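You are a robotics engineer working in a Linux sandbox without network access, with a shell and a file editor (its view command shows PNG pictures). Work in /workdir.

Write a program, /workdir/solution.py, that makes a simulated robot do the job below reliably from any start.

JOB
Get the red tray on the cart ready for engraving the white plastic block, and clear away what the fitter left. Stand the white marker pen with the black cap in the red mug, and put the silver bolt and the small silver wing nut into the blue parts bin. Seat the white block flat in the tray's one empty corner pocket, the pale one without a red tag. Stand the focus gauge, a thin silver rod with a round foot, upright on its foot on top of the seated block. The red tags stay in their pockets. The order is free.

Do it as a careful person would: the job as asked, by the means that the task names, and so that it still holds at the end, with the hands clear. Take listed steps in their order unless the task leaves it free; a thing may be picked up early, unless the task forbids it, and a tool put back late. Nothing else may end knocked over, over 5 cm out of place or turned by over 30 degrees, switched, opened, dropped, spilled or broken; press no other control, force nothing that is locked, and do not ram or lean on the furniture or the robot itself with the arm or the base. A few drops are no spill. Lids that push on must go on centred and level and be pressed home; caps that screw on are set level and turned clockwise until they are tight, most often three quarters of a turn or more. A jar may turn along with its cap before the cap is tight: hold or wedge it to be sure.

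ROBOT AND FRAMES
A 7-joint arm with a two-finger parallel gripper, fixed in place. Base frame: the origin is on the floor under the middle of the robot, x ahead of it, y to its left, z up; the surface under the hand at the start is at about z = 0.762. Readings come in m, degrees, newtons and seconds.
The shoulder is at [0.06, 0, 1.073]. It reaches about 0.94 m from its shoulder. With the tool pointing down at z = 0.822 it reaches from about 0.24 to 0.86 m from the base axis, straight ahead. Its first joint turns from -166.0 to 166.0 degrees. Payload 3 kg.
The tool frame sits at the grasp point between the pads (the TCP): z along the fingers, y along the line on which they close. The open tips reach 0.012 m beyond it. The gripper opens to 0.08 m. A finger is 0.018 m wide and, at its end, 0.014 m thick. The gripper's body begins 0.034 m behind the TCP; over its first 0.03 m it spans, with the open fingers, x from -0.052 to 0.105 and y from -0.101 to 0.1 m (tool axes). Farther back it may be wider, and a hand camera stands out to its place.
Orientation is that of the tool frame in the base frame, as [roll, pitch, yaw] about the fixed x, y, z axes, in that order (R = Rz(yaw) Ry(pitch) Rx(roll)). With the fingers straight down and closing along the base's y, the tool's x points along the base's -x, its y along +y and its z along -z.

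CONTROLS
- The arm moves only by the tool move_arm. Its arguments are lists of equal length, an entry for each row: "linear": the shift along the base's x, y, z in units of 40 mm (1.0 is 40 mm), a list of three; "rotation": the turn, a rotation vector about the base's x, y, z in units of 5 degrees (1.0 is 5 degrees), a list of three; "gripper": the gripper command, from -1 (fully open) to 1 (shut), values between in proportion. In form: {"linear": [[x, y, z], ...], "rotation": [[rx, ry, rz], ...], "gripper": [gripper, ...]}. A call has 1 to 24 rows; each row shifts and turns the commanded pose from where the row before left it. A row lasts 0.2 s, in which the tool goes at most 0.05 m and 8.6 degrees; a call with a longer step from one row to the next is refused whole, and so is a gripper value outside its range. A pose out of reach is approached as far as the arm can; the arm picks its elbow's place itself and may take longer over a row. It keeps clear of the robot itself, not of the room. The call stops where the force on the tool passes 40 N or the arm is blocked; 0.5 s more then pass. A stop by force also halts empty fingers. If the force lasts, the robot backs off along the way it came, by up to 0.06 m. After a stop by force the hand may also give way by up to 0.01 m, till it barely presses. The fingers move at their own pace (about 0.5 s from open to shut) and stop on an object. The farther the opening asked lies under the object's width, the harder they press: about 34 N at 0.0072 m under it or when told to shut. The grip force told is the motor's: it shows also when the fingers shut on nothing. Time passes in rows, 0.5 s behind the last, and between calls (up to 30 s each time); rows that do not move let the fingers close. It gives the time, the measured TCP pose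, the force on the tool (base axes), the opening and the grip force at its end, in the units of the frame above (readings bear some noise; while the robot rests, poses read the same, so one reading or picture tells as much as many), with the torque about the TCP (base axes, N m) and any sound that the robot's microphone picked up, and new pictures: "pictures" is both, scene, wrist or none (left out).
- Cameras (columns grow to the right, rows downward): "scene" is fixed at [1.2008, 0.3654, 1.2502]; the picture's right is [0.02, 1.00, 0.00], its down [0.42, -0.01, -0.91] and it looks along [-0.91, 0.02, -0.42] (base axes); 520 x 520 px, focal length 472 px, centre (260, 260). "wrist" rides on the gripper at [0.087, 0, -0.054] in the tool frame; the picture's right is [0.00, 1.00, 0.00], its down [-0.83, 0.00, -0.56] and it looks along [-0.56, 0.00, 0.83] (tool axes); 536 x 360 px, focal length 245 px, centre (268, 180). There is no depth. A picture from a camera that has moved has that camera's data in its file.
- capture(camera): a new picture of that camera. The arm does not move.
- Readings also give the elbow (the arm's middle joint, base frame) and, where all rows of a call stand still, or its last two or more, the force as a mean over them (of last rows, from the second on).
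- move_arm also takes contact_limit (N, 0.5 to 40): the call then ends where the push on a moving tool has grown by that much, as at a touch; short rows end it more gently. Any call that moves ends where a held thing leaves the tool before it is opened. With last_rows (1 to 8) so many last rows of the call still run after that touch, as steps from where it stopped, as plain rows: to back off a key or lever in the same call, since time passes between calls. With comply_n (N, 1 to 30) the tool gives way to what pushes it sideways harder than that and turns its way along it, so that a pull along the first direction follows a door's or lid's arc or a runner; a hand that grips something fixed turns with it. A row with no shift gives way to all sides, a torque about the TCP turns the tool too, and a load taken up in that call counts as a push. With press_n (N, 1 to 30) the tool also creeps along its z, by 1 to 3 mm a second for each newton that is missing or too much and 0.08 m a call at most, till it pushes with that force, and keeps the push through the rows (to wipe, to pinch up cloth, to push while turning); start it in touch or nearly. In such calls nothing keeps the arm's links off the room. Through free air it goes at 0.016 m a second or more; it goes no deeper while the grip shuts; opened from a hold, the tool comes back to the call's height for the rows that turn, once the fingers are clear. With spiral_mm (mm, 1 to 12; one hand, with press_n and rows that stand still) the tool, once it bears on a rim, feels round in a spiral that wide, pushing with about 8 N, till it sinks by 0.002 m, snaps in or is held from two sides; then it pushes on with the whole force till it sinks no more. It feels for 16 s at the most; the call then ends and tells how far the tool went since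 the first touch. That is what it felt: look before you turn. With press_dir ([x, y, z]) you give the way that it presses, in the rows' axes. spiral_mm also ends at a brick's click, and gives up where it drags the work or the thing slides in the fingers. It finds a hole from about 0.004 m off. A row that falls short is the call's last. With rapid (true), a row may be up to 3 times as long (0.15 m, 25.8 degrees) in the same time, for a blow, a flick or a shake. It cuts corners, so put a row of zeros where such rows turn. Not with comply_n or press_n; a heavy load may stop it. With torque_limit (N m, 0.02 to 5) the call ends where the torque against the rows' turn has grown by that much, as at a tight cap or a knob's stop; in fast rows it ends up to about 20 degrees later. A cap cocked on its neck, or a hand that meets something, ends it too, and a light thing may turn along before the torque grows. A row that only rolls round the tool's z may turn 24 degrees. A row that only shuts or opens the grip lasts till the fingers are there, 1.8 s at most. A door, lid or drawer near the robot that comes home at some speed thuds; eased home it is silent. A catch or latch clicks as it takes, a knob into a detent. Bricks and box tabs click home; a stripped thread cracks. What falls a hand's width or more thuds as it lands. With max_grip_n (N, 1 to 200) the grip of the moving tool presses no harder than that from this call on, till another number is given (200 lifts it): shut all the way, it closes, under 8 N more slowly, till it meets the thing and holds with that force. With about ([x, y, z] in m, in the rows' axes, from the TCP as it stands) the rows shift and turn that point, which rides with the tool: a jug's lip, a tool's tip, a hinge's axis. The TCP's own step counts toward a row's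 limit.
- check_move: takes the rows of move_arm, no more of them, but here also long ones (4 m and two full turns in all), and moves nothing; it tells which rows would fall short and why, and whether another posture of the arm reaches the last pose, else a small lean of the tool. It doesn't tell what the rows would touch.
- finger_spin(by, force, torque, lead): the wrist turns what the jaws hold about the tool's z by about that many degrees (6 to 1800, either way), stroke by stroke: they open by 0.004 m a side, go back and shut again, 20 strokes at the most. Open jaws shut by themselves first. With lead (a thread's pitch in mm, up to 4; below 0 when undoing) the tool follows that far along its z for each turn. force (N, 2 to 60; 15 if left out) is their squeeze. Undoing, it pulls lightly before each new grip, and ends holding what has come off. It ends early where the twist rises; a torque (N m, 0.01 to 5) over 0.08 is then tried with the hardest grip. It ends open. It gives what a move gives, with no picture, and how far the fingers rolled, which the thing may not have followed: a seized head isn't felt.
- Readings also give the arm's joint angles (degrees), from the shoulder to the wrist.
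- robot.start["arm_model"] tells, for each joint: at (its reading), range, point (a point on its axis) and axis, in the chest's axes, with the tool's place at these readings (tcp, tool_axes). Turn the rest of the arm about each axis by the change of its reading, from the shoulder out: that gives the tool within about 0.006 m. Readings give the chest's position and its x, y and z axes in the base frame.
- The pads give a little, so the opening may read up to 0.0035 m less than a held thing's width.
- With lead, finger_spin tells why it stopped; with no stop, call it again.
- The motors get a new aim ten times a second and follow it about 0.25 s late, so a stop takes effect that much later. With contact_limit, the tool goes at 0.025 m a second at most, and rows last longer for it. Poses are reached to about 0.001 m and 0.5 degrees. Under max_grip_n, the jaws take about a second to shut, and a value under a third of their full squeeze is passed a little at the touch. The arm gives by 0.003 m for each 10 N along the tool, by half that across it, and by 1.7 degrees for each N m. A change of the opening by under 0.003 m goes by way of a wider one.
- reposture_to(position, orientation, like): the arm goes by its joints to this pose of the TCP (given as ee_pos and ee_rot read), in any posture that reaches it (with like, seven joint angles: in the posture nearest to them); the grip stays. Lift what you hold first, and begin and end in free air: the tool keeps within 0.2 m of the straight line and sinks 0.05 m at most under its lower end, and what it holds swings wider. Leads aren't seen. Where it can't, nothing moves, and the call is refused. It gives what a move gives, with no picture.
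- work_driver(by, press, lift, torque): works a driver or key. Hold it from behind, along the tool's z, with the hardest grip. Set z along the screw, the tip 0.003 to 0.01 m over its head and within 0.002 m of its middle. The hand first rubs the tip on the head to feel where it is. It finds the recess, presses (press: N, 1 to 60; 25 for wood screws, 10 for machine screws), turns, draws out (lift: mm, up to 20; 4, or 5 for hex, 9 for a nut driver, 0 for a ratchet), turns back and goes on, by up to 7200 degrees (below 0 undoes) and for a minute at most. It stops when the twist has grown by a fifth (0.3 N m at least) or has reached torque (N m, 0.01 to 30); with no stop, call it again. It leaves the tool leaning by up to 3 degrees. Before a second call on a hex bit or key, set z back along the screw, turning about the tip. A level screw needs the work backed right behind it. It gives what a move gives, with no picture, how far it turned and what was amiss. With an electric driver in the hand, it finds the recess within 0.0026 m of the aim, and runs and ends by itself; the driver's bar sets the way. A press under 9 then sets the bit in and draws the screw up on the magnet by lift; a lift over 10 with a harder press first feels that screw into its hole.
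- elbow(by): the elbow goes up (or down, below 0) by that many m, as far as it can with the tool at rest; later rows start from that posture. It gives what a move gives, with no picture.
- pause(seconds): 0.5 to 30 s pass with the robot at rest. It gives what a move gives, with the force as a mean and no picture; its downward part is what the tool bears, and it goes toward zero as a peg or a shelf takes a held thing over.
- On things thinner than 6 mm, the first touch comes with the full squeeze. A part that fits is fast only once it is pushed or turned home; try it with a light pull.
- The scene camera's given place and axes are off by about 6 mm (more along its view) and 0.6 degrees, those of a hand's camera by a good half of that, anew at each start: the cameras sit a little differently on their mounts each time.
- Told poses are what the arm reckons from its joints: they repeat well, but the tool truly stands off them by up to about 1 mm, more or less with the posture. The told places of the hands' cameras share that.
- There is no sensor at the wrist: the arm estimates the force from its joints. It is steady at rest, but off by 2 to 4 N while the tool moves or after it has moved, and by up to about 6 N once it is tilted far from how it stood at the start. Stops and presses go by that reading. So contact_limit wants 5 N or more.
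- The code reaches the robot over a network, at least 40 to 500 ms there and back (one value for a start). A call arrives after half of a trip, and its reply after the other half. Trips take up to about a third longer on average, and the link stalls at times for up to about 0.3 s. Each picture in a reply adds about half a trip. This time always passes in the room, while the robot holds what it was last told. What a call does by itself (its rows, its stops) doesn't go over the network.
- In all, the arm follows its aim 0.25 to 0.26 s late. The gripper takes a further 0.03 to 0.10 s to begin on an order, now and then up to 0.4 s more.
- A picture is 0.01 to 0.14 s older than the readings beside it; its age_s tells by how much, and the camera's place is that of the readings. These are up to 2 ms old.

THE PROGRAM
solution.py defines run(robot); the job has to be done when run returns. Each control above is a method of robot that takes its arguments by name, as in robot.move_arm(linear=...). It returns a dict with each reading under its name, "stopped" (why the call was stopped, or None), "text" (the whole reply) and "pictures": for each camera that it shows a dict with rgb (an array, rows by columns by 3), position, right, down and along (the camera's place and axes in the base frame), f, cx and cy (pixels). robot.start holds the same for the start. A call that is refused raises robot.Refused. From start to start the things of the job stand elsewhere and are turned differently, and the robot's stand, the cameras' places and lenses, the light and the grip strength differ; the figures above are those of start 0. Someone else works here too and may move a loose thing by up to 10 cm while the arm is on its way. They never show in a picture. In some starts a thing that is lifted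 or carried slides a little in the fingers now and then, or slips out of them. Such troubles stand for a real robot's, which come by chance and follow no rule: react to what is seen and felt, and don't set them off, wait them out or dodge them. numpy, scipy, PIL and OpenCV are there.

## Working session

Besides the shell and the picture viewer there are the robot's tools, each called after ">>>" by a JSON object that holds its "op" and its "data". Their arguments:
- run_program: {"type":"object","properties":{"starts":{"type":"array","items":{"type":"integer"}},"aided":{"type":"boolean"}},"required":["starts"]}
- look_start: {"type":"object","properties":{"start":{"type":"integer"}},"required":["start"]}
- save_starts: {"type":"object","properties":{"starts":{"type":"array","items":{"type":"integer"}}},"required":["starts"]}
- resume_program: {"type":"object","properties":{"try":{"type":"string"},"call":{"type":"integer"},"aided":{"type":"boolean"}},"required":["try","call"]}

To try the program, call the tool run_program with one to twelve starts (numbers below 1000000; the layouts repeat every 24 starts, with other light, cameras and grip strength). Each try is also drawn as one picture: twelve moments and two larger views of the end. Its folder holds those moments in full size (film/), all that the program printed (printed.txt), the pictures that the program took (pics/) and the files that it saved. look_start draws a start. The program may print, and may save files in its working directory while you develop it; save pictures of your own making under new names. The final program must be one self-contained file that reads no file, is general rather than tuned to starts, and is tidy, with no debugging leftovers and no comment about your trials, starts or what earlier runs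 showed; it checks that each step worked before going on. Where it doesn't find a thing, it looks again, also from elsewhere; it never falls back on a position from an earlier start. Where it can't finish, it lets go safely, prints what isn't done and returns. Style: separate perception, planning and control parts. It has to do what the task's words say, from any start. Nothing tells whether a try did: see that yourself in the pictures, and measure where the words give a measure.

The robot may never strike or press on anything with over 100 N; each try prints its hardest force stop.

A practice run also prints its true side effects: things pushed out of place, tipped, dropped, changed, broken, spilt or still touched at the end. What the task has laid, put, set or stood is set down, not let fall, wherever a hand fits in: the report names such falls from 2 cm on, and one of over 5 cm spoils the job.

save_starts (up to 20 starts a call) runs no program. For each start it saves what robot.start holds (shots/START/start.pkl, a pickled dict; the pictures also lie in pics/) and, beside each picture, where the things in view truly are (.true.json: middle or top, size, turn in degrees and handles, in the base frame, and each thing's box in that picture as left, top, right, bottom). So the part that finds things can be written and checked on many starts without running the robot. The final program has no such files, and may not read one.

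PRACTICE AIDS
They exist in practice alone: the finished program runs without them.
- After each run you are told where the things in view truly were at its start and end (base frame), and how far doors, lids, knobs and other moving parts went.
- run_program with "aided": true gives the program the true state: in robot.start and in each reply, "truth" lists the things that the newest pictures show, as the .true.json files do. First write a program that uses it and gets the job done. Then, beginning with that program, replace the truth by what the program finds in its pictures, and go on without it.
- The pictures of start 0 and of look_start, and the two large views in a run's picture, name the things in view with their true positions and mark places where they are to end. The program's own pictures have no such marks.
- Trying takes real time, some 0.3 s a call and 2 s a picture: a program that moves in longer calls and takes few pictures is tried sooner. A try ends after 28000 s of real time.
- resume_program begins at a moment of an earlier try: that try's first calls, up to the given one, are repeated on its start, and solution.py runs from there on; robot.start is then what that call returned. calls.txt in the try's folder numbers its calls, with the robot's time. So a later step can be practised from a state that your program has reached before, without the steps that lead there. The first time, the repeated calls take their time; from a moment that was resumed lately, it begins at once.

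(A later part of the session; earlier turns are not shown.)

```bash
cd /workdir/dev; cat src/1a_shapes.py; cat src/1b_view.py
```

```text
# ======================================================================================
# Perception
# ======================================================================================

RED, BLUE, DARK, PALE, PLAIN, METAL, BARE = range(7)


class Shape:
    """What a thing looks like: marks along its edges, and marks of a known colour.

    A mark has a point, a tangent, two faces of which one must be turned to the camera, and two
    half-axes. These span the cross-section of a round part, whose outline shifts with the view.
    """

    def __init__(self, spacing, edge_kind="any"):
        self.spacing, self.edge_kind = spacing, edge_kind
        self.edges, self.spots, self.colours = np.zeros((0, 6, 3)), np.zeros((0, 6, 3)), np.zeros(0, int)

    @property
    def size(self):
        return np.linalg.norm(self.edges[:, 0], axis=1).max()

    def _add(self, parts, colour):
        marks = np.stack(np.broadcast_arrays(*parts), 1)
        if colour is None:
            self.edges = np.vstack([self.edges, marks])
        else:
            self.spots = np.vstack([self.spots, marks[::2]])
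            self.colours = np.append(self.colours, [colour] * len(marks[::2]))
        return self

    def line(self, a, b, colour=None, faces=(NONE, NONE), half_axes=(NONE, NONE)):
        along = np.subtract(b, a)
        points = np.linspace(a, b, 2 * int(np.ceil(np.linalg.norm(along) / self.spacing)) + 1)[1::2]
        return self._add((points, unit(along), *faces, *half_axes), colour)

    def path(self, corners, colour=None):
        for a, b in zip(corners, corners[1:]):
            self.line(a, b, colour)
        return self

    def rod(self, a, b, radius, colour=None, thin=None):
        """Both outlines of a round part, flattened along y if thin is given."""
        half_axes = (radius * unit(np.cross(np.subtract(b, a), Y)), (thin or radius) * Y)
        return self.line(a, b, colour, half_axes=half_axes).line(b, a, colour, half_axes=half_axes)

    def ring(self, centre, axis, radius, colour=None, on="rim"):
        """A circle round an axis, on a part's "side", on its "end", or on the "rim" between them."""
        count = max(8, int(2 * np.pi * radius / self.spacing))
        out = turn(axis, np.arange(count) * 360 / count) @ Y
        faces = (axis if on == "end" else out, out if on == "side" else axis)
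        return self._add((centre + radius * out, np.cross(axis, out), *faces, NONE, NONE), colour)

    def box(self, centre, size):
        half = np.array(size) / 2
        for (along, u, v), i, j in product(((X, Y, Z), (Y, Z, X), (Z, X, Y)), (-1, 1), (-1, 1)):
            middle = centre + half * (i * u + j * v)
            self.line(middle - half * along, middle + half * along, faces=(i * u, j * v))
        return self


def trace(marks, R, p):
    """For poses of marks in a camera's frame: their points, their normals in the picture, and weights.

    A weight is zero where the mark is turned away, and small where its line is seen end on.
    """
    points, tangents, face_a, face_b, half_a, half_b = marks.transpose(1, 2, 0).astype(p.dtype)
    eye = -np.einsum("ni,nij->nj", p, R)

    def towards_eye(vectors):
        return eye @ vectors - (points * vectors).sum(0)

    facing = np.maximum(towards_eye(face_a), towards_eye(face_b)) >= 0
    a, b = (towards_eye(np.cross(half, tangents, axis=0))[:, None] for half in (half_a, half_b))
    seen = R @ (points + (a * half_a + b * half_b) / (np.sqrt(a * a + b * b) + 1e-12)) + p[..., None]
    (x, y, z), (dx, dy, dz) = seen.transpose(1, 0, 2), (R @ tangents).transpose(1, 0, 2)
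    normals = (dy * z - dz * y) + 1j * (dz * x - dx * z)
    lengths = abs(normals) + 1e-9
    return seen.transpose(0, 2, 1), normals / lengths, facing * lengths / np.sqrt(x * x + y * y + z * z)


def rectangle(centre, size):
    return centre + np.array([(1, 1, 0), (1, -1, 0), (-1, -1, 0), (-1, 1, 0), (1, 1, 0)]) * size / 2


def tray_shape(pocket=None):
    top = TRAY_SIZE[2] * Z
    shape = Shape(0.012, "red").path(rectangle(top, TRAY_SIZE))
    shape.path(rectangle(top, (0.32, 0.08, 0)), RED).path(rectangle(top, (0.14, 0.22, 0)), RED)
    shape.path(rectangle(NONE, np.add(TRAY_SIZE, 0.04)), PLAIN)
    if pocket is not None:
        shape.spacing = 0.005
        shape.path(rectangle(top + (*pocket, 0), POCKET_SIZE))
    return shape


def bin_shape():
    x, y, z = BIN_SIZE[0] / 2, BIN_SIZE[1] / 2, BIN_SIZE[2]
    shape = Shape(0.012).path([(-x, -y, z), (-x, y, z), (x, y, z), (x, -y, z)])
    for along, height in ((-y, BIN_FRONT_HEIGHT), (-y + 0.008, BIN_FRONT_HEIGHT), (BIN_LEDGE, z)):
        shape.line((-x, along, height), (x, along, height))
    for side in (-1, 1):
        shape.line((side * x, -y, 0), (side * x, -y, z))
        shape.line((side * x, y, 0), (side * x, y, z), faces=(side * X, Y))
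        shape.line((side * x, -y, 0), (side * x, y, 0), faces=(side * X, -Z))
        shape.line((-x, side * y, 0), (x, side * y, 0), faces=(side * Y, -Z))
    shape.path([(-0.066, -0.1, 0.11), (-0.066, 0.108, 0.118), (0.066, 0.108, 0.118), (0.066, -0.1, 0.11)], BLUE)
    return shape.path(rectangle(0.02 * Z, (0.124, 0.2, 0)), BLUE)


def mug_shape():
    rim = MUG_HEIGHT * Z
    shape = Shape(0.007).rod(NONE, rim, MUG_RADIUS).ring(NONE, -Z, MUG_RADIUS)
    shape.ring(rim, Z, MUG_RADIUS).ring(rim, Z, MUG_BORE)
    handle = np.array([(0.040, 0, 0.083), (0.060, 0, 0.083), (0.071, 0, 0.070),
                       (0.071, 0, 0.034), (0.060, 0, 0.021), (0.040, 0, 0.021)])
    for a, b in zip(handle, handle[1:]):
        shape.rod(a, b, 0.005).line(a, b, RED)
    for height in (0.03, 0.07):
        shape.ring(height * Z, Z, MUG_RADIUS - 0.002, RED, on="side")
    return shape.ring(rim, Z, 0.02, PLAIN)


def block_shape():
    top = BLOCK_SIZE[2] / 2 * Z
    return Shape(0.004).box(NONE, BLOCK_SIZE).path(rectangle(top / 2, (0.06, 0.032, 0)), PALE)


def gauge_shape():
    tab = TAB_CENTRE - 0.009 * Z, TAB_CENTRE + 0.009 * Z
    shape = Shape(0.003, "metal").ring(NONE, -Z, FOOT_RADIUS).ring(FOOT_HEIGHT * Z, Z, FOOT_RADIUS)
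    shape.rod(*ROD_ENDS, ROD_RADIUS).box(TAB_CENTRE, TAB_SIZE)
    shape.line(*ROD_ENDS, METAL).line(*tab, METAL).ring(FOOT_HEIGHT / 2 * Z, Z, 0.009, METAL)
    return shape.rod(0.02 * Z, tab[1], 0.014, BARE)


def pen_shape():
    plug, cap, end = -0.062 * X, 0.018 * X, PEN_LENGTH / 2 * X
    shape = Shape(0.004).rod(-end, cap, 0.0083).rod(cap, end, PEN_RADIUS)
    shape.ring(plug, X, 0.0083, on="side").ring(cap, X, PEN_RADIUS, on="side")
    shape.ring(-end, -X, 0.0078).ring(end, X, 0.0075)
    return shape.rod(0.95 * plug, 0.6 * cap, 0.005, PALE).rod(1.4 * cap, 0.95 * end, 0.0055, DARK)


def bolt_shape():
    head, neck, tip = -0.029 * X, -0.0225 * X, 0.029 * X
    shape = Shape(0.003, "metal").rod(neck, tip, 0.0048).rod(head, neck, 0.009)
    shape.ring(head, -X, 0.0088).ring(neck, X, 0.009).ring(tip, X, 0.0045)
    shape.line(neck, tip, METAL).rod(head, neck, 0.0065, METAL)
    return shape.rod(0.6 * neck, tip, 0.009, BARE).line(1.2 * tip, 1.5 * tip, BARE)


def nut_shape():
    top = 0.009 * Z
    shape = Shape(0.002, "metal").rod(NONE, top, 0.0067).ring(NONE, -Z, 0.0075).ring(top, Z, 0.0058)
    shape.ring(NONE, -Z, 0.0033, on="end").ring(top, Z, 0.0033, on="end").ring(0.8 * top, Z, 0.0046, METAL)
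    for side in (-1, 1):
        root, tip = np.array([(side * 0.008, 0, 0.008), (side * 0.0168, 0, 0.0168)])
        shape.rod(root, tip, 0.0033, thin=0.0018).line(root, tip, METAL).line(tip, root, METAL)
        shape.rod(1.4 * root, tip, 0.0075, BARE, thin=0.006).line(1.28 * tip, 1.7 * tip, BARE)
    return shape


SHAPES = dict(tray=tray_shape(), bin=bin_shape(), mug=mug_shape(), block=block_shape(),
              gauge=gauge_shape(), pen=pen_shape(), bolt=bolt_shape(), nut=nut_shape())


def ramp(values, low, high):
    return np.clip((values - low) / (high - low), 0, 1)


def blur(image, sigma):
    if np.iscomplexobj(image):
        return blur(image.real, sigma) + 1j * blur(image.imag, sigma)
    return cv2.GaussianBlur(image, (0, 0), sigma)


def disc(radius):
    return cv2.getStructuringElement(cv2.MORPH_ELLIPSE, (2 * radius + 1,) * 2)


def sample(image, pixels):
    """An image's values between its pixels. Pixels are complex numbers: column + i row."""
    return map_coordinates(image, [pixels.imag, pixels.real], order=1, mode="nearest")


def edge_field(channels):
    """Squared gradients in units of the grain, as complex numbers: so an edge has no sign."""
    smooth = blur(channels, 0.7)
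    gradient = cv2.Sobel(smooth, -1, 1, 0) + 1j * cv2.Sobel(smooth, -1, 0, 1)
    field = np.atleast_3d(gradient ** 2).mean(2)
    return field / (NOISE * np.quantile(abs(field), 0.4) + FLOOR)

NOISE, FLOOR = 7.0, 30.0


class View:
    """One picture, its camera, and the maps that shapes are matched against."""

    def __init__(self, picture, mount=LEVEL, covers=()):
        axes = np.column_stack([picture["right"], picture["down"], picture["along"]])
        self.told = Pose(picture["position"], Rotation.from_matrix(axes).as_matrix())
        self.pose = self.told @ mount
        self.focal, self.centre = picture["f"], picture["cx"] - 0.5 + 1j * (picture["cy"] - 0.5)
        self.rgb = np.ascontiguousarray(picture["rgb"], np.uint8)
        self.clear = self._clear(covers)
        self.edges, self.colours = self._analyse()
        self.maps = {}

    def _clear(self, covers):
        """Which pixels show the scene: neither the rim, nor the solids that the points outline."""
        clear = np.pad(np.ones(np.subtract(self.rgb.shape[:2], 4), np.uint8), 2)
        for points in covers:
            pixels = self.pixels(self.pose.local(points))
            corners = np.column_stack([pixels.real, pixels.imag]).round().astype(np.int32)
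            cv2.fillConvexPoly(clear, cv2.convexHull(corners), 0)
        return clear.astype(bool)

    def _analyse(self):
        """Edge fields of three kinds, and a map for each of the colours."""
        rgb = self.rgb.astype(np.float32)
        red, green, blue = smooth = blur(rgb, 0.6).transpose(2, 0, 1)
        redness = ramp((red - np.maximum(green, blue)) / (red + 10), 0.30, 0.55)
        blueness = ramp((blue - red) / (blue + 10), 0.15, 0.40)
        light, plain = smooth.max(0), 1 - np.maximum(redness, blueness)

        # Metal is greyer than a coloured ground, once the tray's thin gaps are wiped out,
        # and lighter or darker than a grey one.
        per_metre = self.focal / (self.pose.p[2] - CART_Z)
        grey = 255 * (smooth.min(0) + 6) / (light + 12)
        grey = cv2.morphologyEx(grey, cv2.MORPH_OPEN, disc(int(np.clip(OPEN * per_metre, 1, 3))))
        window = 2 * int(np.clip(0.022 * per_metre, 7, 50)) + 1
        grey_ground, light_ground = (cv2.medianBlur(image.astype(np.uint8), window) for image in (grey, light))
        on_grey = cv2.erode(ramp(grey, 120, 170), disc(2))
        metal = np.maximum(ramp(grey - grey_ground, 12, 45),
                           ramp(blur(abs(light - light_ground), 1.0), 6, 22) * ramp(grey_ground, 120, 170) * plain)

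        edges = dict(any=edge_field(rgb), red=edge_field(rgb[..., 0] - rgb[..., 1:].mean(2)))
        edges["metal"] = edges["any"] * (on_grey + LUMA) + edge_field(grey) * (1 - on_grey) * GREY
        dark, pale = ramp(light, 120, 60) * plain, ramp(light, 60, 110) * plain
        return edges, np.dstack([redness, blueness, dark, pale, plain, metal, 1 - metal]).astype(np.float32)

    def pixels(self, points):
        """Where points in the camera's frame show in the picture."""
        return (points[..., 0] + 1j * points[..., 1]) * (self.focal / np.maximum(points[..., 2], 0.005)) + self.centre

    def index(self, points):
        """The same as indices into a flattened map; points outside the picture fall on its rim."""
        pixels, (rows, columns) = self.pixels(points), self.clear.shape
        return (np.clip(pixels.imag + 0.5, 0, rows - 1).astype(np.int32) * columns
                + np.clip(pixels.real + 0.5, 0, columns - 1).astype(np.int32))

    def sees(self, points):
        return self.clear.take(self.index(self.pose.local(points)))

    def faces(self, points, margin):
        """Which points lie in the field of view, or within a margin of it."""
        x, y, z = self.pose.local(points).T
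        return np.maximum(abs(x) - z * self.centre.real / self.focal, abs(y) - z * self.centre.imag / self.focal) < margin

    def _ridges(self, kind):
        strength, across = abs(self.edges[kind]), np.exp(0.5j * np.angle(self.edges[kind]))
        grid = np.add.outer(1j * np.arange(strength.shape[0]), np.arange(strength.shape[1]))
        crest = (strength >= sample(strength, grid + across)) & (strength > sample(strength, grid - across))
        return (crest * self.clear * self.edges[kind] / (strength + 1)).astype(np.complex64)

    def blurred(self, kind, miss, points):
        """Edge and colour maps that forgive a miss of so many metres at points in the camera's frame."""
        if kind not in self.maps:
            self.maps[kind] = self._ridges(kind)
        sigma = 2 ** int(np.clip(np.log2(1.4 * miss * self.focal / max(np.median(points[:, 2]), 0.05)), 0, 4))
        if (kind, sigma) not in self.maps:
            near = blur(self.maps[kind], sigma) * sigma * 2.5
            self.maps[kind, sigma] = near / np.maximum(abs(near), 1), blur(self.colours, sigma / 2)
        return self.maps[kind, sigma]

    def find_edges(self, shape, pose, span):
        """Seeks each edge point's edge across itself: gives pixels, normals and which were found."""
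        points, normals, weights = (part[0] for part in trace(shape.edges, pose.R[None], pose.p[None]))
        pixels, steps = self.pixels(points), np.arange(-span - 0.25, span + 0.3, 0.25)
        across = sample(self.edges[shape.edge_kind], pixels[:, None] + steps * normals[:, None])
        across *= normals[:, None].conj() ** 2
        strength = np.where(across.real > 0.6 * abs(across), across.real, 0)
        middle = strength[:, 1:-1]
        peaks = (middle >= strength[:, :-2]) & (middle > strength[:, 2:]) & (middle > 1)
        best = (peaks * middle ** 0.25 * np.exp(-(steps[1:-1] / span) ** 2)).argmax(1) + 1
        around = np.clip(best[:, None] + np.arange(-3, 4), 0, len(steps) - 1)
        crest = np.take_along_axis(strength, around, 1)
        crest = crest - crest.min(1, keepdims=True) + 1e-9
        shift = (steps[around] * crest).sum(1) / crest.sum(1)
        return pixels + shift * normals, normals, (weights > 0.2) & self.clear.take(self.index(points)) & peaks.any(1)

OPEN, LUMA, GREY = 0.0011, 0.02, 1.0


def rate(shape, views, R, p, miss, every=1):
    """For many poses of a shape: how well what is in sight of it matches, and the share in sight.

    A miss of so many metres is forgiven. Near views count for more than far ones.
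    """
    by_colour = (shape.colours[:, None] == np.unique(shape.colours)).astype(np.float32)
    matched, edges_seen, share = np.zeros((3, len(p)))
    coloured, spots_seen = np.zeros((2, len(p), by_colour.shape[1]))
    for view in views:
        rows = np.flatnonzero(view.faces(p, shape.size))
        if not len(rows):
            continue
        R_seen, p_seen = (view.pose.R.T @ R[rows]).astype(np.float32), view.pose.local(p[rows]).astype(np.float32)
        nearness = np.minimum(0.09 / (p_seen ** 2).sum(1), 2)[:, None]
        edges, colours = view.blurred(shape.edge_kind, miss, p_seen)

        points, normals, weights = trace(shape.edges[::every], R_seen, p_seen)
        at = view.index(points)
        seen = weights * view.clear.take(at)
        share[rows] = np.maximum(share[rows], seen.sum(1) / (weights.sum(1) + 1e-9))
        seen *= nearness
        matched[rows] += (np.maximum((edges.take(at) * normals.conj() ** 2).real, 0) * seen).sum(1)
        edges_seen[rows] += seen.sum(1)

        points, _, weights = trace(shape.spots, R_seen, p_seen)
        at = view.index(points)
        seen = weights * view.clear.take(at) * nearness
        coloured[rows] += (colours.take(at * colours.shape[2] + shape.colours) * seen) @ by_colour
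        spots_seen[rows] += seen @ by_colour
    colour = ((coloured + 0.05) / (spots_seen + 0.1)).prod(1) ** (1 / min(by_colour.shape[1], 1.5))
    return matched / (edges_seen + 0.3) * (0.15 + 0.85 * colour), share


def merit(match, share):
    return match * (0.3 + 0.7 * share)


def nudge(values):
    return Pose(values[:3], Rotation.from_rotvec(values[3:6], degrees=True).as_matrix())


def fit(shape, views, seen_from, spread, spans):
    """The values, of about the given spread, for which seen_from(view, values) lays a shape on its edges."""
    x, probes = np.zeros(len(spread)), np.vstack([np.zeros(len(spread)), 0.01 * np.eye(len(spread))])
    for span in np.repeat(spans, 2):
        misses = []
        for view in views:
            poses = [seen_from(view, values) for values in (x + probes) * spread]
            edges, normals, found = view.find_edges(shape, poses[0], span)
            points = trace(shape.edges, np.array([pose.R for pose in poses]), np.array([pose.p for pose in poses]))[0]
            misses.append(((view.pixels(points) - edges) * normals.conj()).real[:, found] / (0.4 * span))
        misses = np.hstack(misses)
        slopes, step = (misses[1:] - misses[0]) / 0.01, np.zeros(len(x))
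        for _ in range(4):
            weighted = slopes / (1 + (misses[0] + step @ slopes) ** 2)
            step = -np.linalg.solve(weighted @ slopes.T + np.eye(len(x)), weighted @ misses[0] + x)
        x += step
    return x * spread


def refine(shape, views, pose, frame, spread, spans=(2.5, 1.5)):
    """The pose, shifted along and turned about the axes of a frame till it fits the views."""
    def moved(values):
        return frame @ nudge(values) @ frame.inverse() @ pose
    return moved(fit(shape, views, lambda view, values: view.pose.inverse() @ moved(values), np.array(spread), spans))


def narrow_down(shape, views, place, grid, steps):
    """The best few poses: rates place(values) on a grid, then on ever finer ones round the best."""
    steps = np.array(steps, float)
    merits = np.concatenate([merit(*rate(shape, views, *place(part), 0.5 * steps[0], every=3))
                             for part in np.array_split(grid, len(grid) // 1500 + 1)])
    apart, moves = 1.6 * steps, np.array(list(product((-1, 0, 1), repeat=len(steps))))
    for count in (60, 25, 10, 4):
        best = []
        for i in np.argsort(-merits)[:30 * count]:
            if len(best) < count and not (abs(grid[best] - grid[i]) < apart).all(1).any():
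                best.append(i)
        if count == 4:
            return [Pose(p, R) for R, p in zip(*place(grid[best]))]
        steps = steps / 2
        grid = (grid[best, None] + moves * steps).reshape(-1, len(steps))
        merits = merit(*rate(shape, views, *place(grid), 0.6 * steps[0]))


@dataclass
class Sighting:
    pose: Pose
    match: float
    share: float = 0

    @property
    def score(self):
        return merit(self.match, self.share)


def sighting(name, views, pose):
    match, share = rate(SHAPES[name], views, pose.R[None], pose.p[None], SEARCH_STEPS[name][0] / 8)
    return Sighting(pose, float(match[0]), float(share[0]))


SEARCH_STEPS = dict(tray=(0.03, 7.5), bin=(0.02, 10), mug=(0.014, 30), block=(0.009, 15), gauge=(0.006, 15),
                    pen=(0.009, 9), bolt=(0.006, 12), nut=(0.005, 20))
HALF_TURN_ALIKE = ("tray", "block", "nut")


def search(name, views, centre, radius, floor, rests):
    """Sightings of a thing at rest within a radius, the best first. floor(points) gives heights."""
    shape, (step, turn_step) = SHAPES[name], SEARCH_STEPS[name]
    ticks = np.arange(-radius, radius + step / 2, step)
    places = np.array([(x, y) for x in ticks for y in ticks if np.hypot(x, y) <= radius]) + centre[:2]
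    sightings = []
    for rest in rests:
        yaws = np.arange(0, 180 if name in HALF_TURN_ALIKE and not rest.p[1] else 360, turn_step)

        def place(values):
            R = turn(Z, values[:, 2])
            return R @ rest.R, np.column_stack([values[:, :2], floor(values[:, :2])]) + R @ rest.p

        p = np.column_stack([places, floor(places) + rest.p[2]])
        hints, looks = np.zeros((2, len(places)))
        for view in views:
            seen = view.pose.local(p)
            at = view.index(seen)
            colours = view.blurred(shape.edge_kind, step, seen)[1]
            hints += colours[..., shape.colours[0]].take(at) * view.clear.take(at)
            looks += view.clear.take(at)
        likely = places[(hints > 0.12 * looks) | (step > 0.01)]
        if len(likely):
            grid = np.column_stack([np.repeat(likely, len(yaws), 0), np.tile(yaws, len(likely))])
            for pose in narrow_down(shape, views, place, grid, (step, step, turn_step)):
                pose = refine(shape, views, pose, Pose(pose.p), (0.003, 0.003, 1e-5, 1e-3, 1e-3, 5))
                sightings.append(sighting(name, views, pose))
    return sorted(sightings, key=lambda found: -found.score)


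def calibrate(views, tray, pocket):
    """How the wrist camera truly sits on its mount, and the tray's pose, from several views of the tray."""
    def seen_from(view, values):
        return (view.told @ nudge(values[:6])).inverse() @ tray @ nudge(values[6:])

    spread = np.array([0.004] * 3 + [0.5] * 3 + [0.01, 0.01, 1e-4, 0.01, 0.01, 2])
    values = fit(tray_shape(pocket), views, seen_from, spread, (9, 5, 2.5, 1.5))
    return nudge(values[:6]), tray @ nudge(values[6:])
```

```bash
cd /workdir/dev; cat src/2_plan.py; cat src/3_control.py
```

```text
# ======================================================================================
# Planning
# ======================================================================================

class Trouble(Exception):
    """A step could not be planned or did not work."""


class Kinematics:
    """The arm's joints, from the model that the robot tells at the start."""

    STRETCHED_ELBOW = 28.0
    ROOM_WEIGHTS = (1, 1, 1, 2.5, 1, 1, 0.8)

    def __init__(self, start):
        model = start["arm_model"]
        chest = Pose(start["chest position"], np.transpose(start["chest axes"]))
        self.at = np.radians(model["at"])
        self.limits = np.radians(model["range"])
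        self.limits[3, 0] = np.radians(self.STRETCHED_ELBOW)
        self.points = chest.apply(model["point"])
        self.axes = unit(np.array(model["axis"]) @ chest.R.T)
        self.tool = chest @ Pose(model["tcp"], np.transpose(model["tool_axes"]))
        self.shoulder = self.points[1]

    def azimuth(self, point):
        return heading(point - self.shoulder)

    def radius(self, point):
        return float(np.hypot(*(point - self.shoulder)[:2]))

    def point_at(self, azimuth, radius, z):
        return np.append(self.shoulder[:2] + radius * turn(Z, azimuth)[:2, 0], z)

    def forward(self, q):
        """For rows of joint angles (radians): tool places and turns, joint points and axes."""
        R, p = np.tile(np.eye(3), (len(q), 1, 1)), np.zeros((len(q), 3))
        points, axes = [], []
        for point, axis, angle in zip(self.points, self.axes, (q - self.at).T):
            points.append(R @ point + p)
            axes.append(R @ axis)
            R = R @ turn(axis, np.degrees(angle))
            p = points[-1] - R @ point
        return R @ self.tool.p + p, R @ self.tool.R, np.stack(points, 1), np.stack(axes, 1)

    def solve(self, poses):
        """Elbow-up joint angles for tool poses, and the degrees left to the nearest joint limit.

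        The slack is negative where the pose is out of reach.
        """
        goal_p, goal_R = np.array([pose.p for pose in poses]), np.array([pose.R for pose in poses])
        azimuths = np.array([self.azimuth(pose.p) for pose in poses])
        twists = np.array([split_turn(pose.R)[1] for pose in poses])
        q = np.radians(np.tile([0.0, 25.0, 0.0, 105.0, 0.0, 50.0, 0.0], (len(poses), 1)))
        q[:, 0] = np.radians(azimuths)
        q[:, 6] = np.radians(wrap(azimuths - twists + 45) - 45)
        for _ in range(40):
            p, R, points, axes = self.forward(q)
            twist = Rotation.from_matrix(goal_R @ R.transpose(0, 2, 1)).as_rotvec()
            error = np.hstack([goal_p - p, 0.3 * twist])
            J = np.concatenate([np.cross(axes, p[:, None] - points), 0.3 * axes], 2).transpose(0, 2, 1)
            drift = -0.3 * q * [0, 0, 1, 0, 0.2, 0, 0]
            wanted = error[..., None] - J @ drift[..., None]
            damped = J @ J.transpose(0, 2, 1) + 2e-5 * np.eye(6)
            step = drift + (J.transpose(0, 2, 1) @ np.linalg.solve(damped, wanted))[..., 0]
            step /= np.maximum(np.abs(step).max(1, keepdims=True) / 0.3, 1)
            q = np.clip(q + step, *self.limits.T)
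        room = np.degrees(np.minimum(q - self.limits[:, 0], self.limits[:, 1] - q))
        slack = (room * self.ROOM_WEIGHTS).min(1)
        return q, np.where(np.linalg.norm(error, axis=1) < 0.002, slack, -1.0)

    def wrist_balls(self, q):
        """Centres and radii of balls that cover the wrist and the forearm."""
        _, _, points, axes = (part[0] for part in self.forward(q[None]))
        wrist, across, back = points[5], axes[5], -axes[4]
        places = [(0, 0, 0.052), (0.04, 0, 0.052), (0.08, 0, 0.050), (0.075, 0.06, 0.045),
                  (0.06, 0.12, 0.050), (0.02, 0.19, 0.060), (0, 0.26, 0.060)]
        return np.array([wrist + a * across + b * back for a, b, _ in places]), np.array(places)[:, 2]


def split_turn(R):
    """A tool's turn as a tilt away from straight down (rotation vector) and a heading."""
    axis = np.cross(-Z, R[:, 2])
    tilt = unit(axis) * np.arctan2(np.linalg.norm(axis), -R[2, 2])
    return tilt, heading(-Rotation.from_rotvec(-tilt).apply(R[:, 0]))


@dataclass
class Option:
    """A tool pose to choose from, the fingers' opening there, and how unwelcome it is."""
    tool: Pose
    opening: float
    cost: float = 0.0
    width: float = 0.0
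    skew: float = 0.0


@dataclass
class Load:
    """The thing in the hand, its pose in the tool frame, and the opening that holds it."""
    name: str
    in_tool: Pose
    width: float


def grasp_options(name, thing, floor):
    """Ways to take a thing that rests on a floor of the given height."""
    options = []

    def add(point, yaw, pitch, width, gap, cost, tip_clearance=0.002, skew=0.0):
        tool = Pose(thing.apply(point), hand_turn(heading(thing.R[:, 0]) + yaw + skew, pitch))
        tilt = np.radians(abs(pitch))
        tool.p[2] = max(tool.p[2], floor + tip_clearance + FINGER_TIP * np.cos(tilt) + FINGER_WIDTH / 2 * np.sin(tilt))
        options.append(Option(tool, min(width + 2 * gap, MAX_OPENING), cost + abs(pitch) / 30, width, skew))

    pitches = (0, 10, -10, 18, -18, 25, -25, 33, 40)
    for yaw, camera_side in ((0, -1), (180, 1)):
        if name == "block":
            for pitch, shift in product(pitches[:7], (0, 0.012, -0.012)):
                add((shift, 0, 0), yaw, pitch, BLOCK_SIZE[1], 0.010, 60 * abs(shift), 0.0055)
            for pitch in pitches[:7]:
                add((0, 0, 0), yaw + 90, pitch, BLOCK_SIZE[0], 0.010, 3.0, 0.0055)
        elif name == "gauge":
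            for pitch, skew in product(pitches, (0, 20, -20, 40, -40)):
                add(TAB_CENTRE, yaw, pitch, TAB_SIZE[1], 0.016, abs(skew) / 20, skew=skew)
            for pitch in pitches:
                add(TAB_CENTRE, yaw + 90, pitch, TAB_SIZE[0], 0.014, 1.5)
        elif name == "bolt":
            for pitch in pitches:
                add((camera_side * 0.009 - 0.002, 0, 0), yaw, pitch, 0.010, 0.013, 0.0)
                add((0, 0, 0), yaw + 90, pitch, 0.058, 0.010, 1.5)
        elif name == "nut":
            for pitch in pitches:
                add((0, 0, 0.021), yaw + 90, pitch, 0.038, 0.010, 0.0)
                add((0, 0, 0), yaw, pitch, 0.013, 0.012, 2.5, 0.0015)
        elif name == "pen":
            for pitch, cost in ((32, -1.0), (22, 0.0), (10, 1.0)):
                add((-camera_side * 0.047, 0, 0), yaw, pitch, 2 * PEN_RADIUS, 0.011, cost)
            for pitch, cost in ((-18, 1.5), (-8, 2.5)):
                add((camera_side * 0.052, 0, 0), yaw, pitch, 2 * PEN_RADIUS, 0.011, cost)
    return options


def bin_options(load, bin_pose):
    """Low releases over the bin's front half.

    The bin is narrower than the hand with its camera. So the hand is pitched until a side wall
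    passes under the camera's stalk, and rolled until the palm clears the low front wall.
    """
    wanted = -0.048 if load.name == "bolt" else -0.028
    opening = min(load.width + 0.012, MAX_OPENING)
    return [Option(bin_pose @ Pose((-side * 0.037, along, height), hand_turn(90 - side * 90, pitch, -side * 8)),
                   opening, 250 * (height - 0.039) + 30 * abs(along - wanted) + abs(pitch - 20) / 20)
            for side, pitch, along, height in product(
                (1, -1), (20, 10), (-0.048, -0.038, -0.028), (0.039, 0.042, 0.046, 0.054))]


def mug_options(load, mug):
    """The pen's long end down on the mug's floor, its top leaning away from the hand."""
    grip = load.in_tool.inverse()
    end = -np.sign(grip.p[0])
    tip = Pose((end * PEN_LENGTH / 2, 0, PEN_RADIUS), turn(Z, 90 - end * 90))
    options = []
    for lean, azimuth in product((18, 9), range(0, 360, 15)):
        offset = (MUG_HEIGHT - MUG_FLOOR) / 2 * np.tan(np.radians(lean))
        place = Pose(mug.p, turn(Z, azimuth)) @ Pose(
            (offset, 0, MUG_FLOOR + PEN_RADIUS * np.sin(np.radians(lean))), turn(Y, 90 - lean))
        options.append(Option(place @ tip.inverse() @ grip, load.width + 0.016, (18 - lean) / 9))
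    return options


def resting_options(load, place, yaws, gap):
    """The held thing level at a place, turned by any of the yaws."""
    return [Option(place @ Pose(R=turn(Z, yaw)) @ load.in_tool.inverse(), min(load.width + 2 * gap, MAX_OPENING))
            for yaw in yaws]


class Planner:
    """Chooses tool poses and routes that are in reach and clear of the things on the cart."""

    MIN_CLEARANCE, GOOD_CLEARANCE, ROUTE_CLEARANCE = 0.004, 0.020, 0.025
    MIN_SLACK, GOOD_SLACK = 4.0, 20.0

    def __init__(self, kinematics, things):
        self.kinematics, self.things = kinematics, things
        self.hand_points = surface(HAND_SOLIDS, 0.007)

    def gap(self, points, ignore=(), radii=0.0):
        """The least distance from points, or balls, to the known things."""
        gaps = [1.0]
        radii = np.broadcast_to(radii, len(points))
        for name, thing in self.things.items():
            if name in SOLIDS and name not in ignore:
                near = np.linalg.norm(points - thing.p, axis=1) < 0.22 + radii
                if near.any():
                    local = thing.local(points[near])
                    gaps += [(solid.distance(local) - radii[near]).min() for solid in SOLIDS[name]]
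        return min(gaps)

    def clearance(self, option, q, target, floor):
        """The least gap of hand and wrist on the straight way down to an option."""
        hand = option.tool.apply(self.hand_points)
        fingers = option.tool.apply(surface(finger_solids(option.opening), 0.007))
        balls, radii = self.kinematics.wrist_balls(q)
        gaps = [hand[:, 2].min() - floor]
        for height in (0.0, 0.015, 0.035, 0.06, 0.09, 0.12):
            up = height * Z
            gaps += [self.gap(hand + up), self.gap(fingers + up, (target,)), self.gap(balls + up, radii=radii)]
            if min(gaps) < self.MIN_CLEARANCE:
                break
        return min(gaps)

    def ranked(self, options, target, floor, now, hover):
        """Yields the options that can be reached from above, the best first."""
        q, slack = self.kinematics.solve([option.tool.raised(h) for h in (0, hover) for option in options])
        slack = slack.reshape(2, -1).min(0)
        costs = [option.cost + now.angle(option.tool) / 200 + 2 * max(0, 1 - left / self.GOOD_SLACK)
                 for option, left in zip(options, slack)]
        checked = []
        for i in np.argsort(costs):
            if slack[i] < self.MIN_SLACK:
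                continue
            while checked and checked[0][0] <= costs[i]:
                yield options[checked.pop(0)[1]]
            clearance = self.clearance(options[i], q[i], target, floor)
            if clearance >= self.MIN_CLEARANCE:
                checked = sorted(checked + [(costs[i] + 2 * max(0, 1 - clearance / self.GOOD_CLEARANCE), i)])
        yield from (options[i] for _, i in checked)

    def in_reach(self, poses):
        """Those of the poses that the arm reaches with some room in its joints."""
        _, slack = self.kinematics.solve(poses)
        return [pose for pose, left in zip(poses, slack) if left >= self.MIN_SLACK]

    def swing(self, start, goal, last_joint, steps=16):
        """Poses on an arc round the shoulder, turning the way that the last joint allows."""
        kin = self.kinematics
        goal_joint = np.degrees(kin.solve([goal])[0][0, 6])
        ends = []
        for pose, joint in ((start, last_joint), (goal, goal_joint)):
            azimuth = kin.azimuth(pose.p)
            tilt, twist = split_turn(turn(Z, -azimuth) @ pose.R)
            ends.append([azimuth, kin.radius(pose.p), pose.p[2], wrap(twist + joint) - joint, *tilt])
        return [Pose(kin.point_at(azimuth, radius, z),
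                     turn(Z, azimuth) @ Rotation.from_rotvec(tilt).as_matrix() @ hand_turn(twist))
                for azimuth, radius, z, twist, *tilt in np.linspace(*ends, steps + 1)]

    def route(self, start, goal, last_joint, opening, load=None):
        """Up, across and down, no higher than it takes to pass over all things."""
        points = [self.hand_points[::3], surface(finger_solids(opening), 0.01)]
        if load:
            points.append(load.in_tool.apply(surface(SOLIDS[load.name], 0.01)))
        points = np.vstack(points)
        arc = self.swing(start, goal, last_joint)
        floor = CART_Z + TRAY_SIZE[2]
        for height in np.arange(min(start.p[2], goal.p[2]), 1.3, 0.015):
            across = [Pose((*pose.p[:2], max(pose.p[2], height)), pose.R) for pose in arc]
            swept = (pose.apply(points) for pose in across)
            if all(min(self.gap(part), part[:, 2].min() - floor) >= self.ROUTE_CLEARANCE for part in swept):
                return across + [goal]
        raise Trouble("no clear route")

# ======================================================================================
# Control
# ======================================================================================

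class Lost(Trouble):
    """The thing in the hand has slipped out."""


class Arm:
    """Moves the tool and the fingers, and keeps the newest readings."""

    SHIFT_UNIT, TURN_UNIT, MAX_ROWS = 0.04, 5.0, 24
    FAST, CARRY, SLOW = 0.04, 0.03, 0.01
    TURN_STEP = 7.5
    TOUCH_FORCE = 6.0

    def __init__(self, robot):
        self.robot = robot
        self.command = -1.0
        self.load = None
        self._read(robot.start)

    def _read(self, reply):
        self.pose = Pose(reply["ee_pos"], Rotation.from_euler("xyz", reply["ee_rot"], degrees=True).as_matrix())
        self.joints = np.array(reply["joint angles"])
        self.opening = reply["opening"]
        if self.load and self.opening < self.load.width / 2:
            name, self.load = self.load.name, None
            raise Lost(f"the {name} slipped out of the fingers")
        return reply

    def _rows(self, poses):
        steps = list(zip([self.pose] + poses, poses))
        return dict(
            linear=[((b.p - a.p) / self.SHIFT_UNIT).tolist() for a, b in steps],
            rotation=[(Rotation.from_matrix(b.R @ a.R.T).as_rotvec(degrees=True) / self.TURN_UNIT).tolist()
                      for a, b in steps],
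            gripper=[self.command] * len(steps))

    def _paced(self, path, step):
        """One pose a row along the path, easing in and out."""
        path = [self.pose] + path
        marks = np.cumsum([0] + [max(a.distance(b) / step, a.angle(b) / self.TURN_STEP, 1e-6)
                                 for a, b in zip(path, path[1:])])
        strides = np.array([0.5] + [1.0] * int(marks[-1]) + [0.5])
        poses = []
        for at in np.interp(np.cumsum(strides) / strides.sum() * marks[-1], marks, range(len(path))):
            i = min(int(at), len(path) - 2)
            a, b = path[i:i + 2]
            twist = Rotation.from_matrix(b.R @ a.R.T).as_rotvec() * (at - i)
            poses.append(Pose(a.p + (b.p - a.p) * (at - i), Rotation.from_rotvec(twist).as_matrix() @ a.R))
        return poses

    def can_follow(self, path):
        return "would fall short" not in self.robot.check_move(**self._rows(path))

    def follow(self, path, step=FAST, feel=False):
        """Goes along the poses. With feel it stops at a touch, and tells whether it did."""
        poses = self._paced(path, min(step, self.CARRY) if self.load else step)
        limit = dict(contact_limit=self.TOUCH_FORCE) if feel else {}
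        for first in range(0, len(poses), self.MAX_ROWS):
            part = poses[first:first + self.MAX_ROWS]
            reply = self._read(self.robot.move_arm(**self._rows(part), **limit))
            if reply["stopped"] and feel:
                return True
            if reply["stopped"] or self.pose.distance(part[-1]) > 0.008 or self.pose.angle(part[-1]) > 4:
                raise Trouble(f"the arm did not get there ({reply['stopped'] or 'out of reach'})")
        return False

    def reposture(self, pose, joints):
        """Goes by the joints, where no straight way leads to the pose."""
        try:
            self._read(self.robot.reposture_to(
                position=pose.p.tolist(), like=np.asarray(joints).tolist(),
                orientation=Rotation.from_matrix(pose.R).as_euler("xyz", degrees=True).tolist()))
        except self.robot.Refused as refusal:
            raise Trouble(f"the arm cannot get there ({refusal})") from None

    def raise_elbow(self):
        """The elbow drifts sideways as the arm travels; the plans reckon with it up."""
        if abs(self.joints[2]) > 15:
            self._read(self.robot.elbow(by=0.2))

    def set_opening(self, opening):
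        self.load = None
        self.command = float(np.clip(1 - 2 * opening / MAX_OPENING, -1, 1))
        self._read(self.robot.move_arm(**self._rows([self.pose])))

    def picture(self, camera):
        """A picture, taken once the arm has come to rest."""
        self._read(self.robot.pause(seconds=0.5))
        return self.robot.capture(camera=camera)["pictures"][camera]
```

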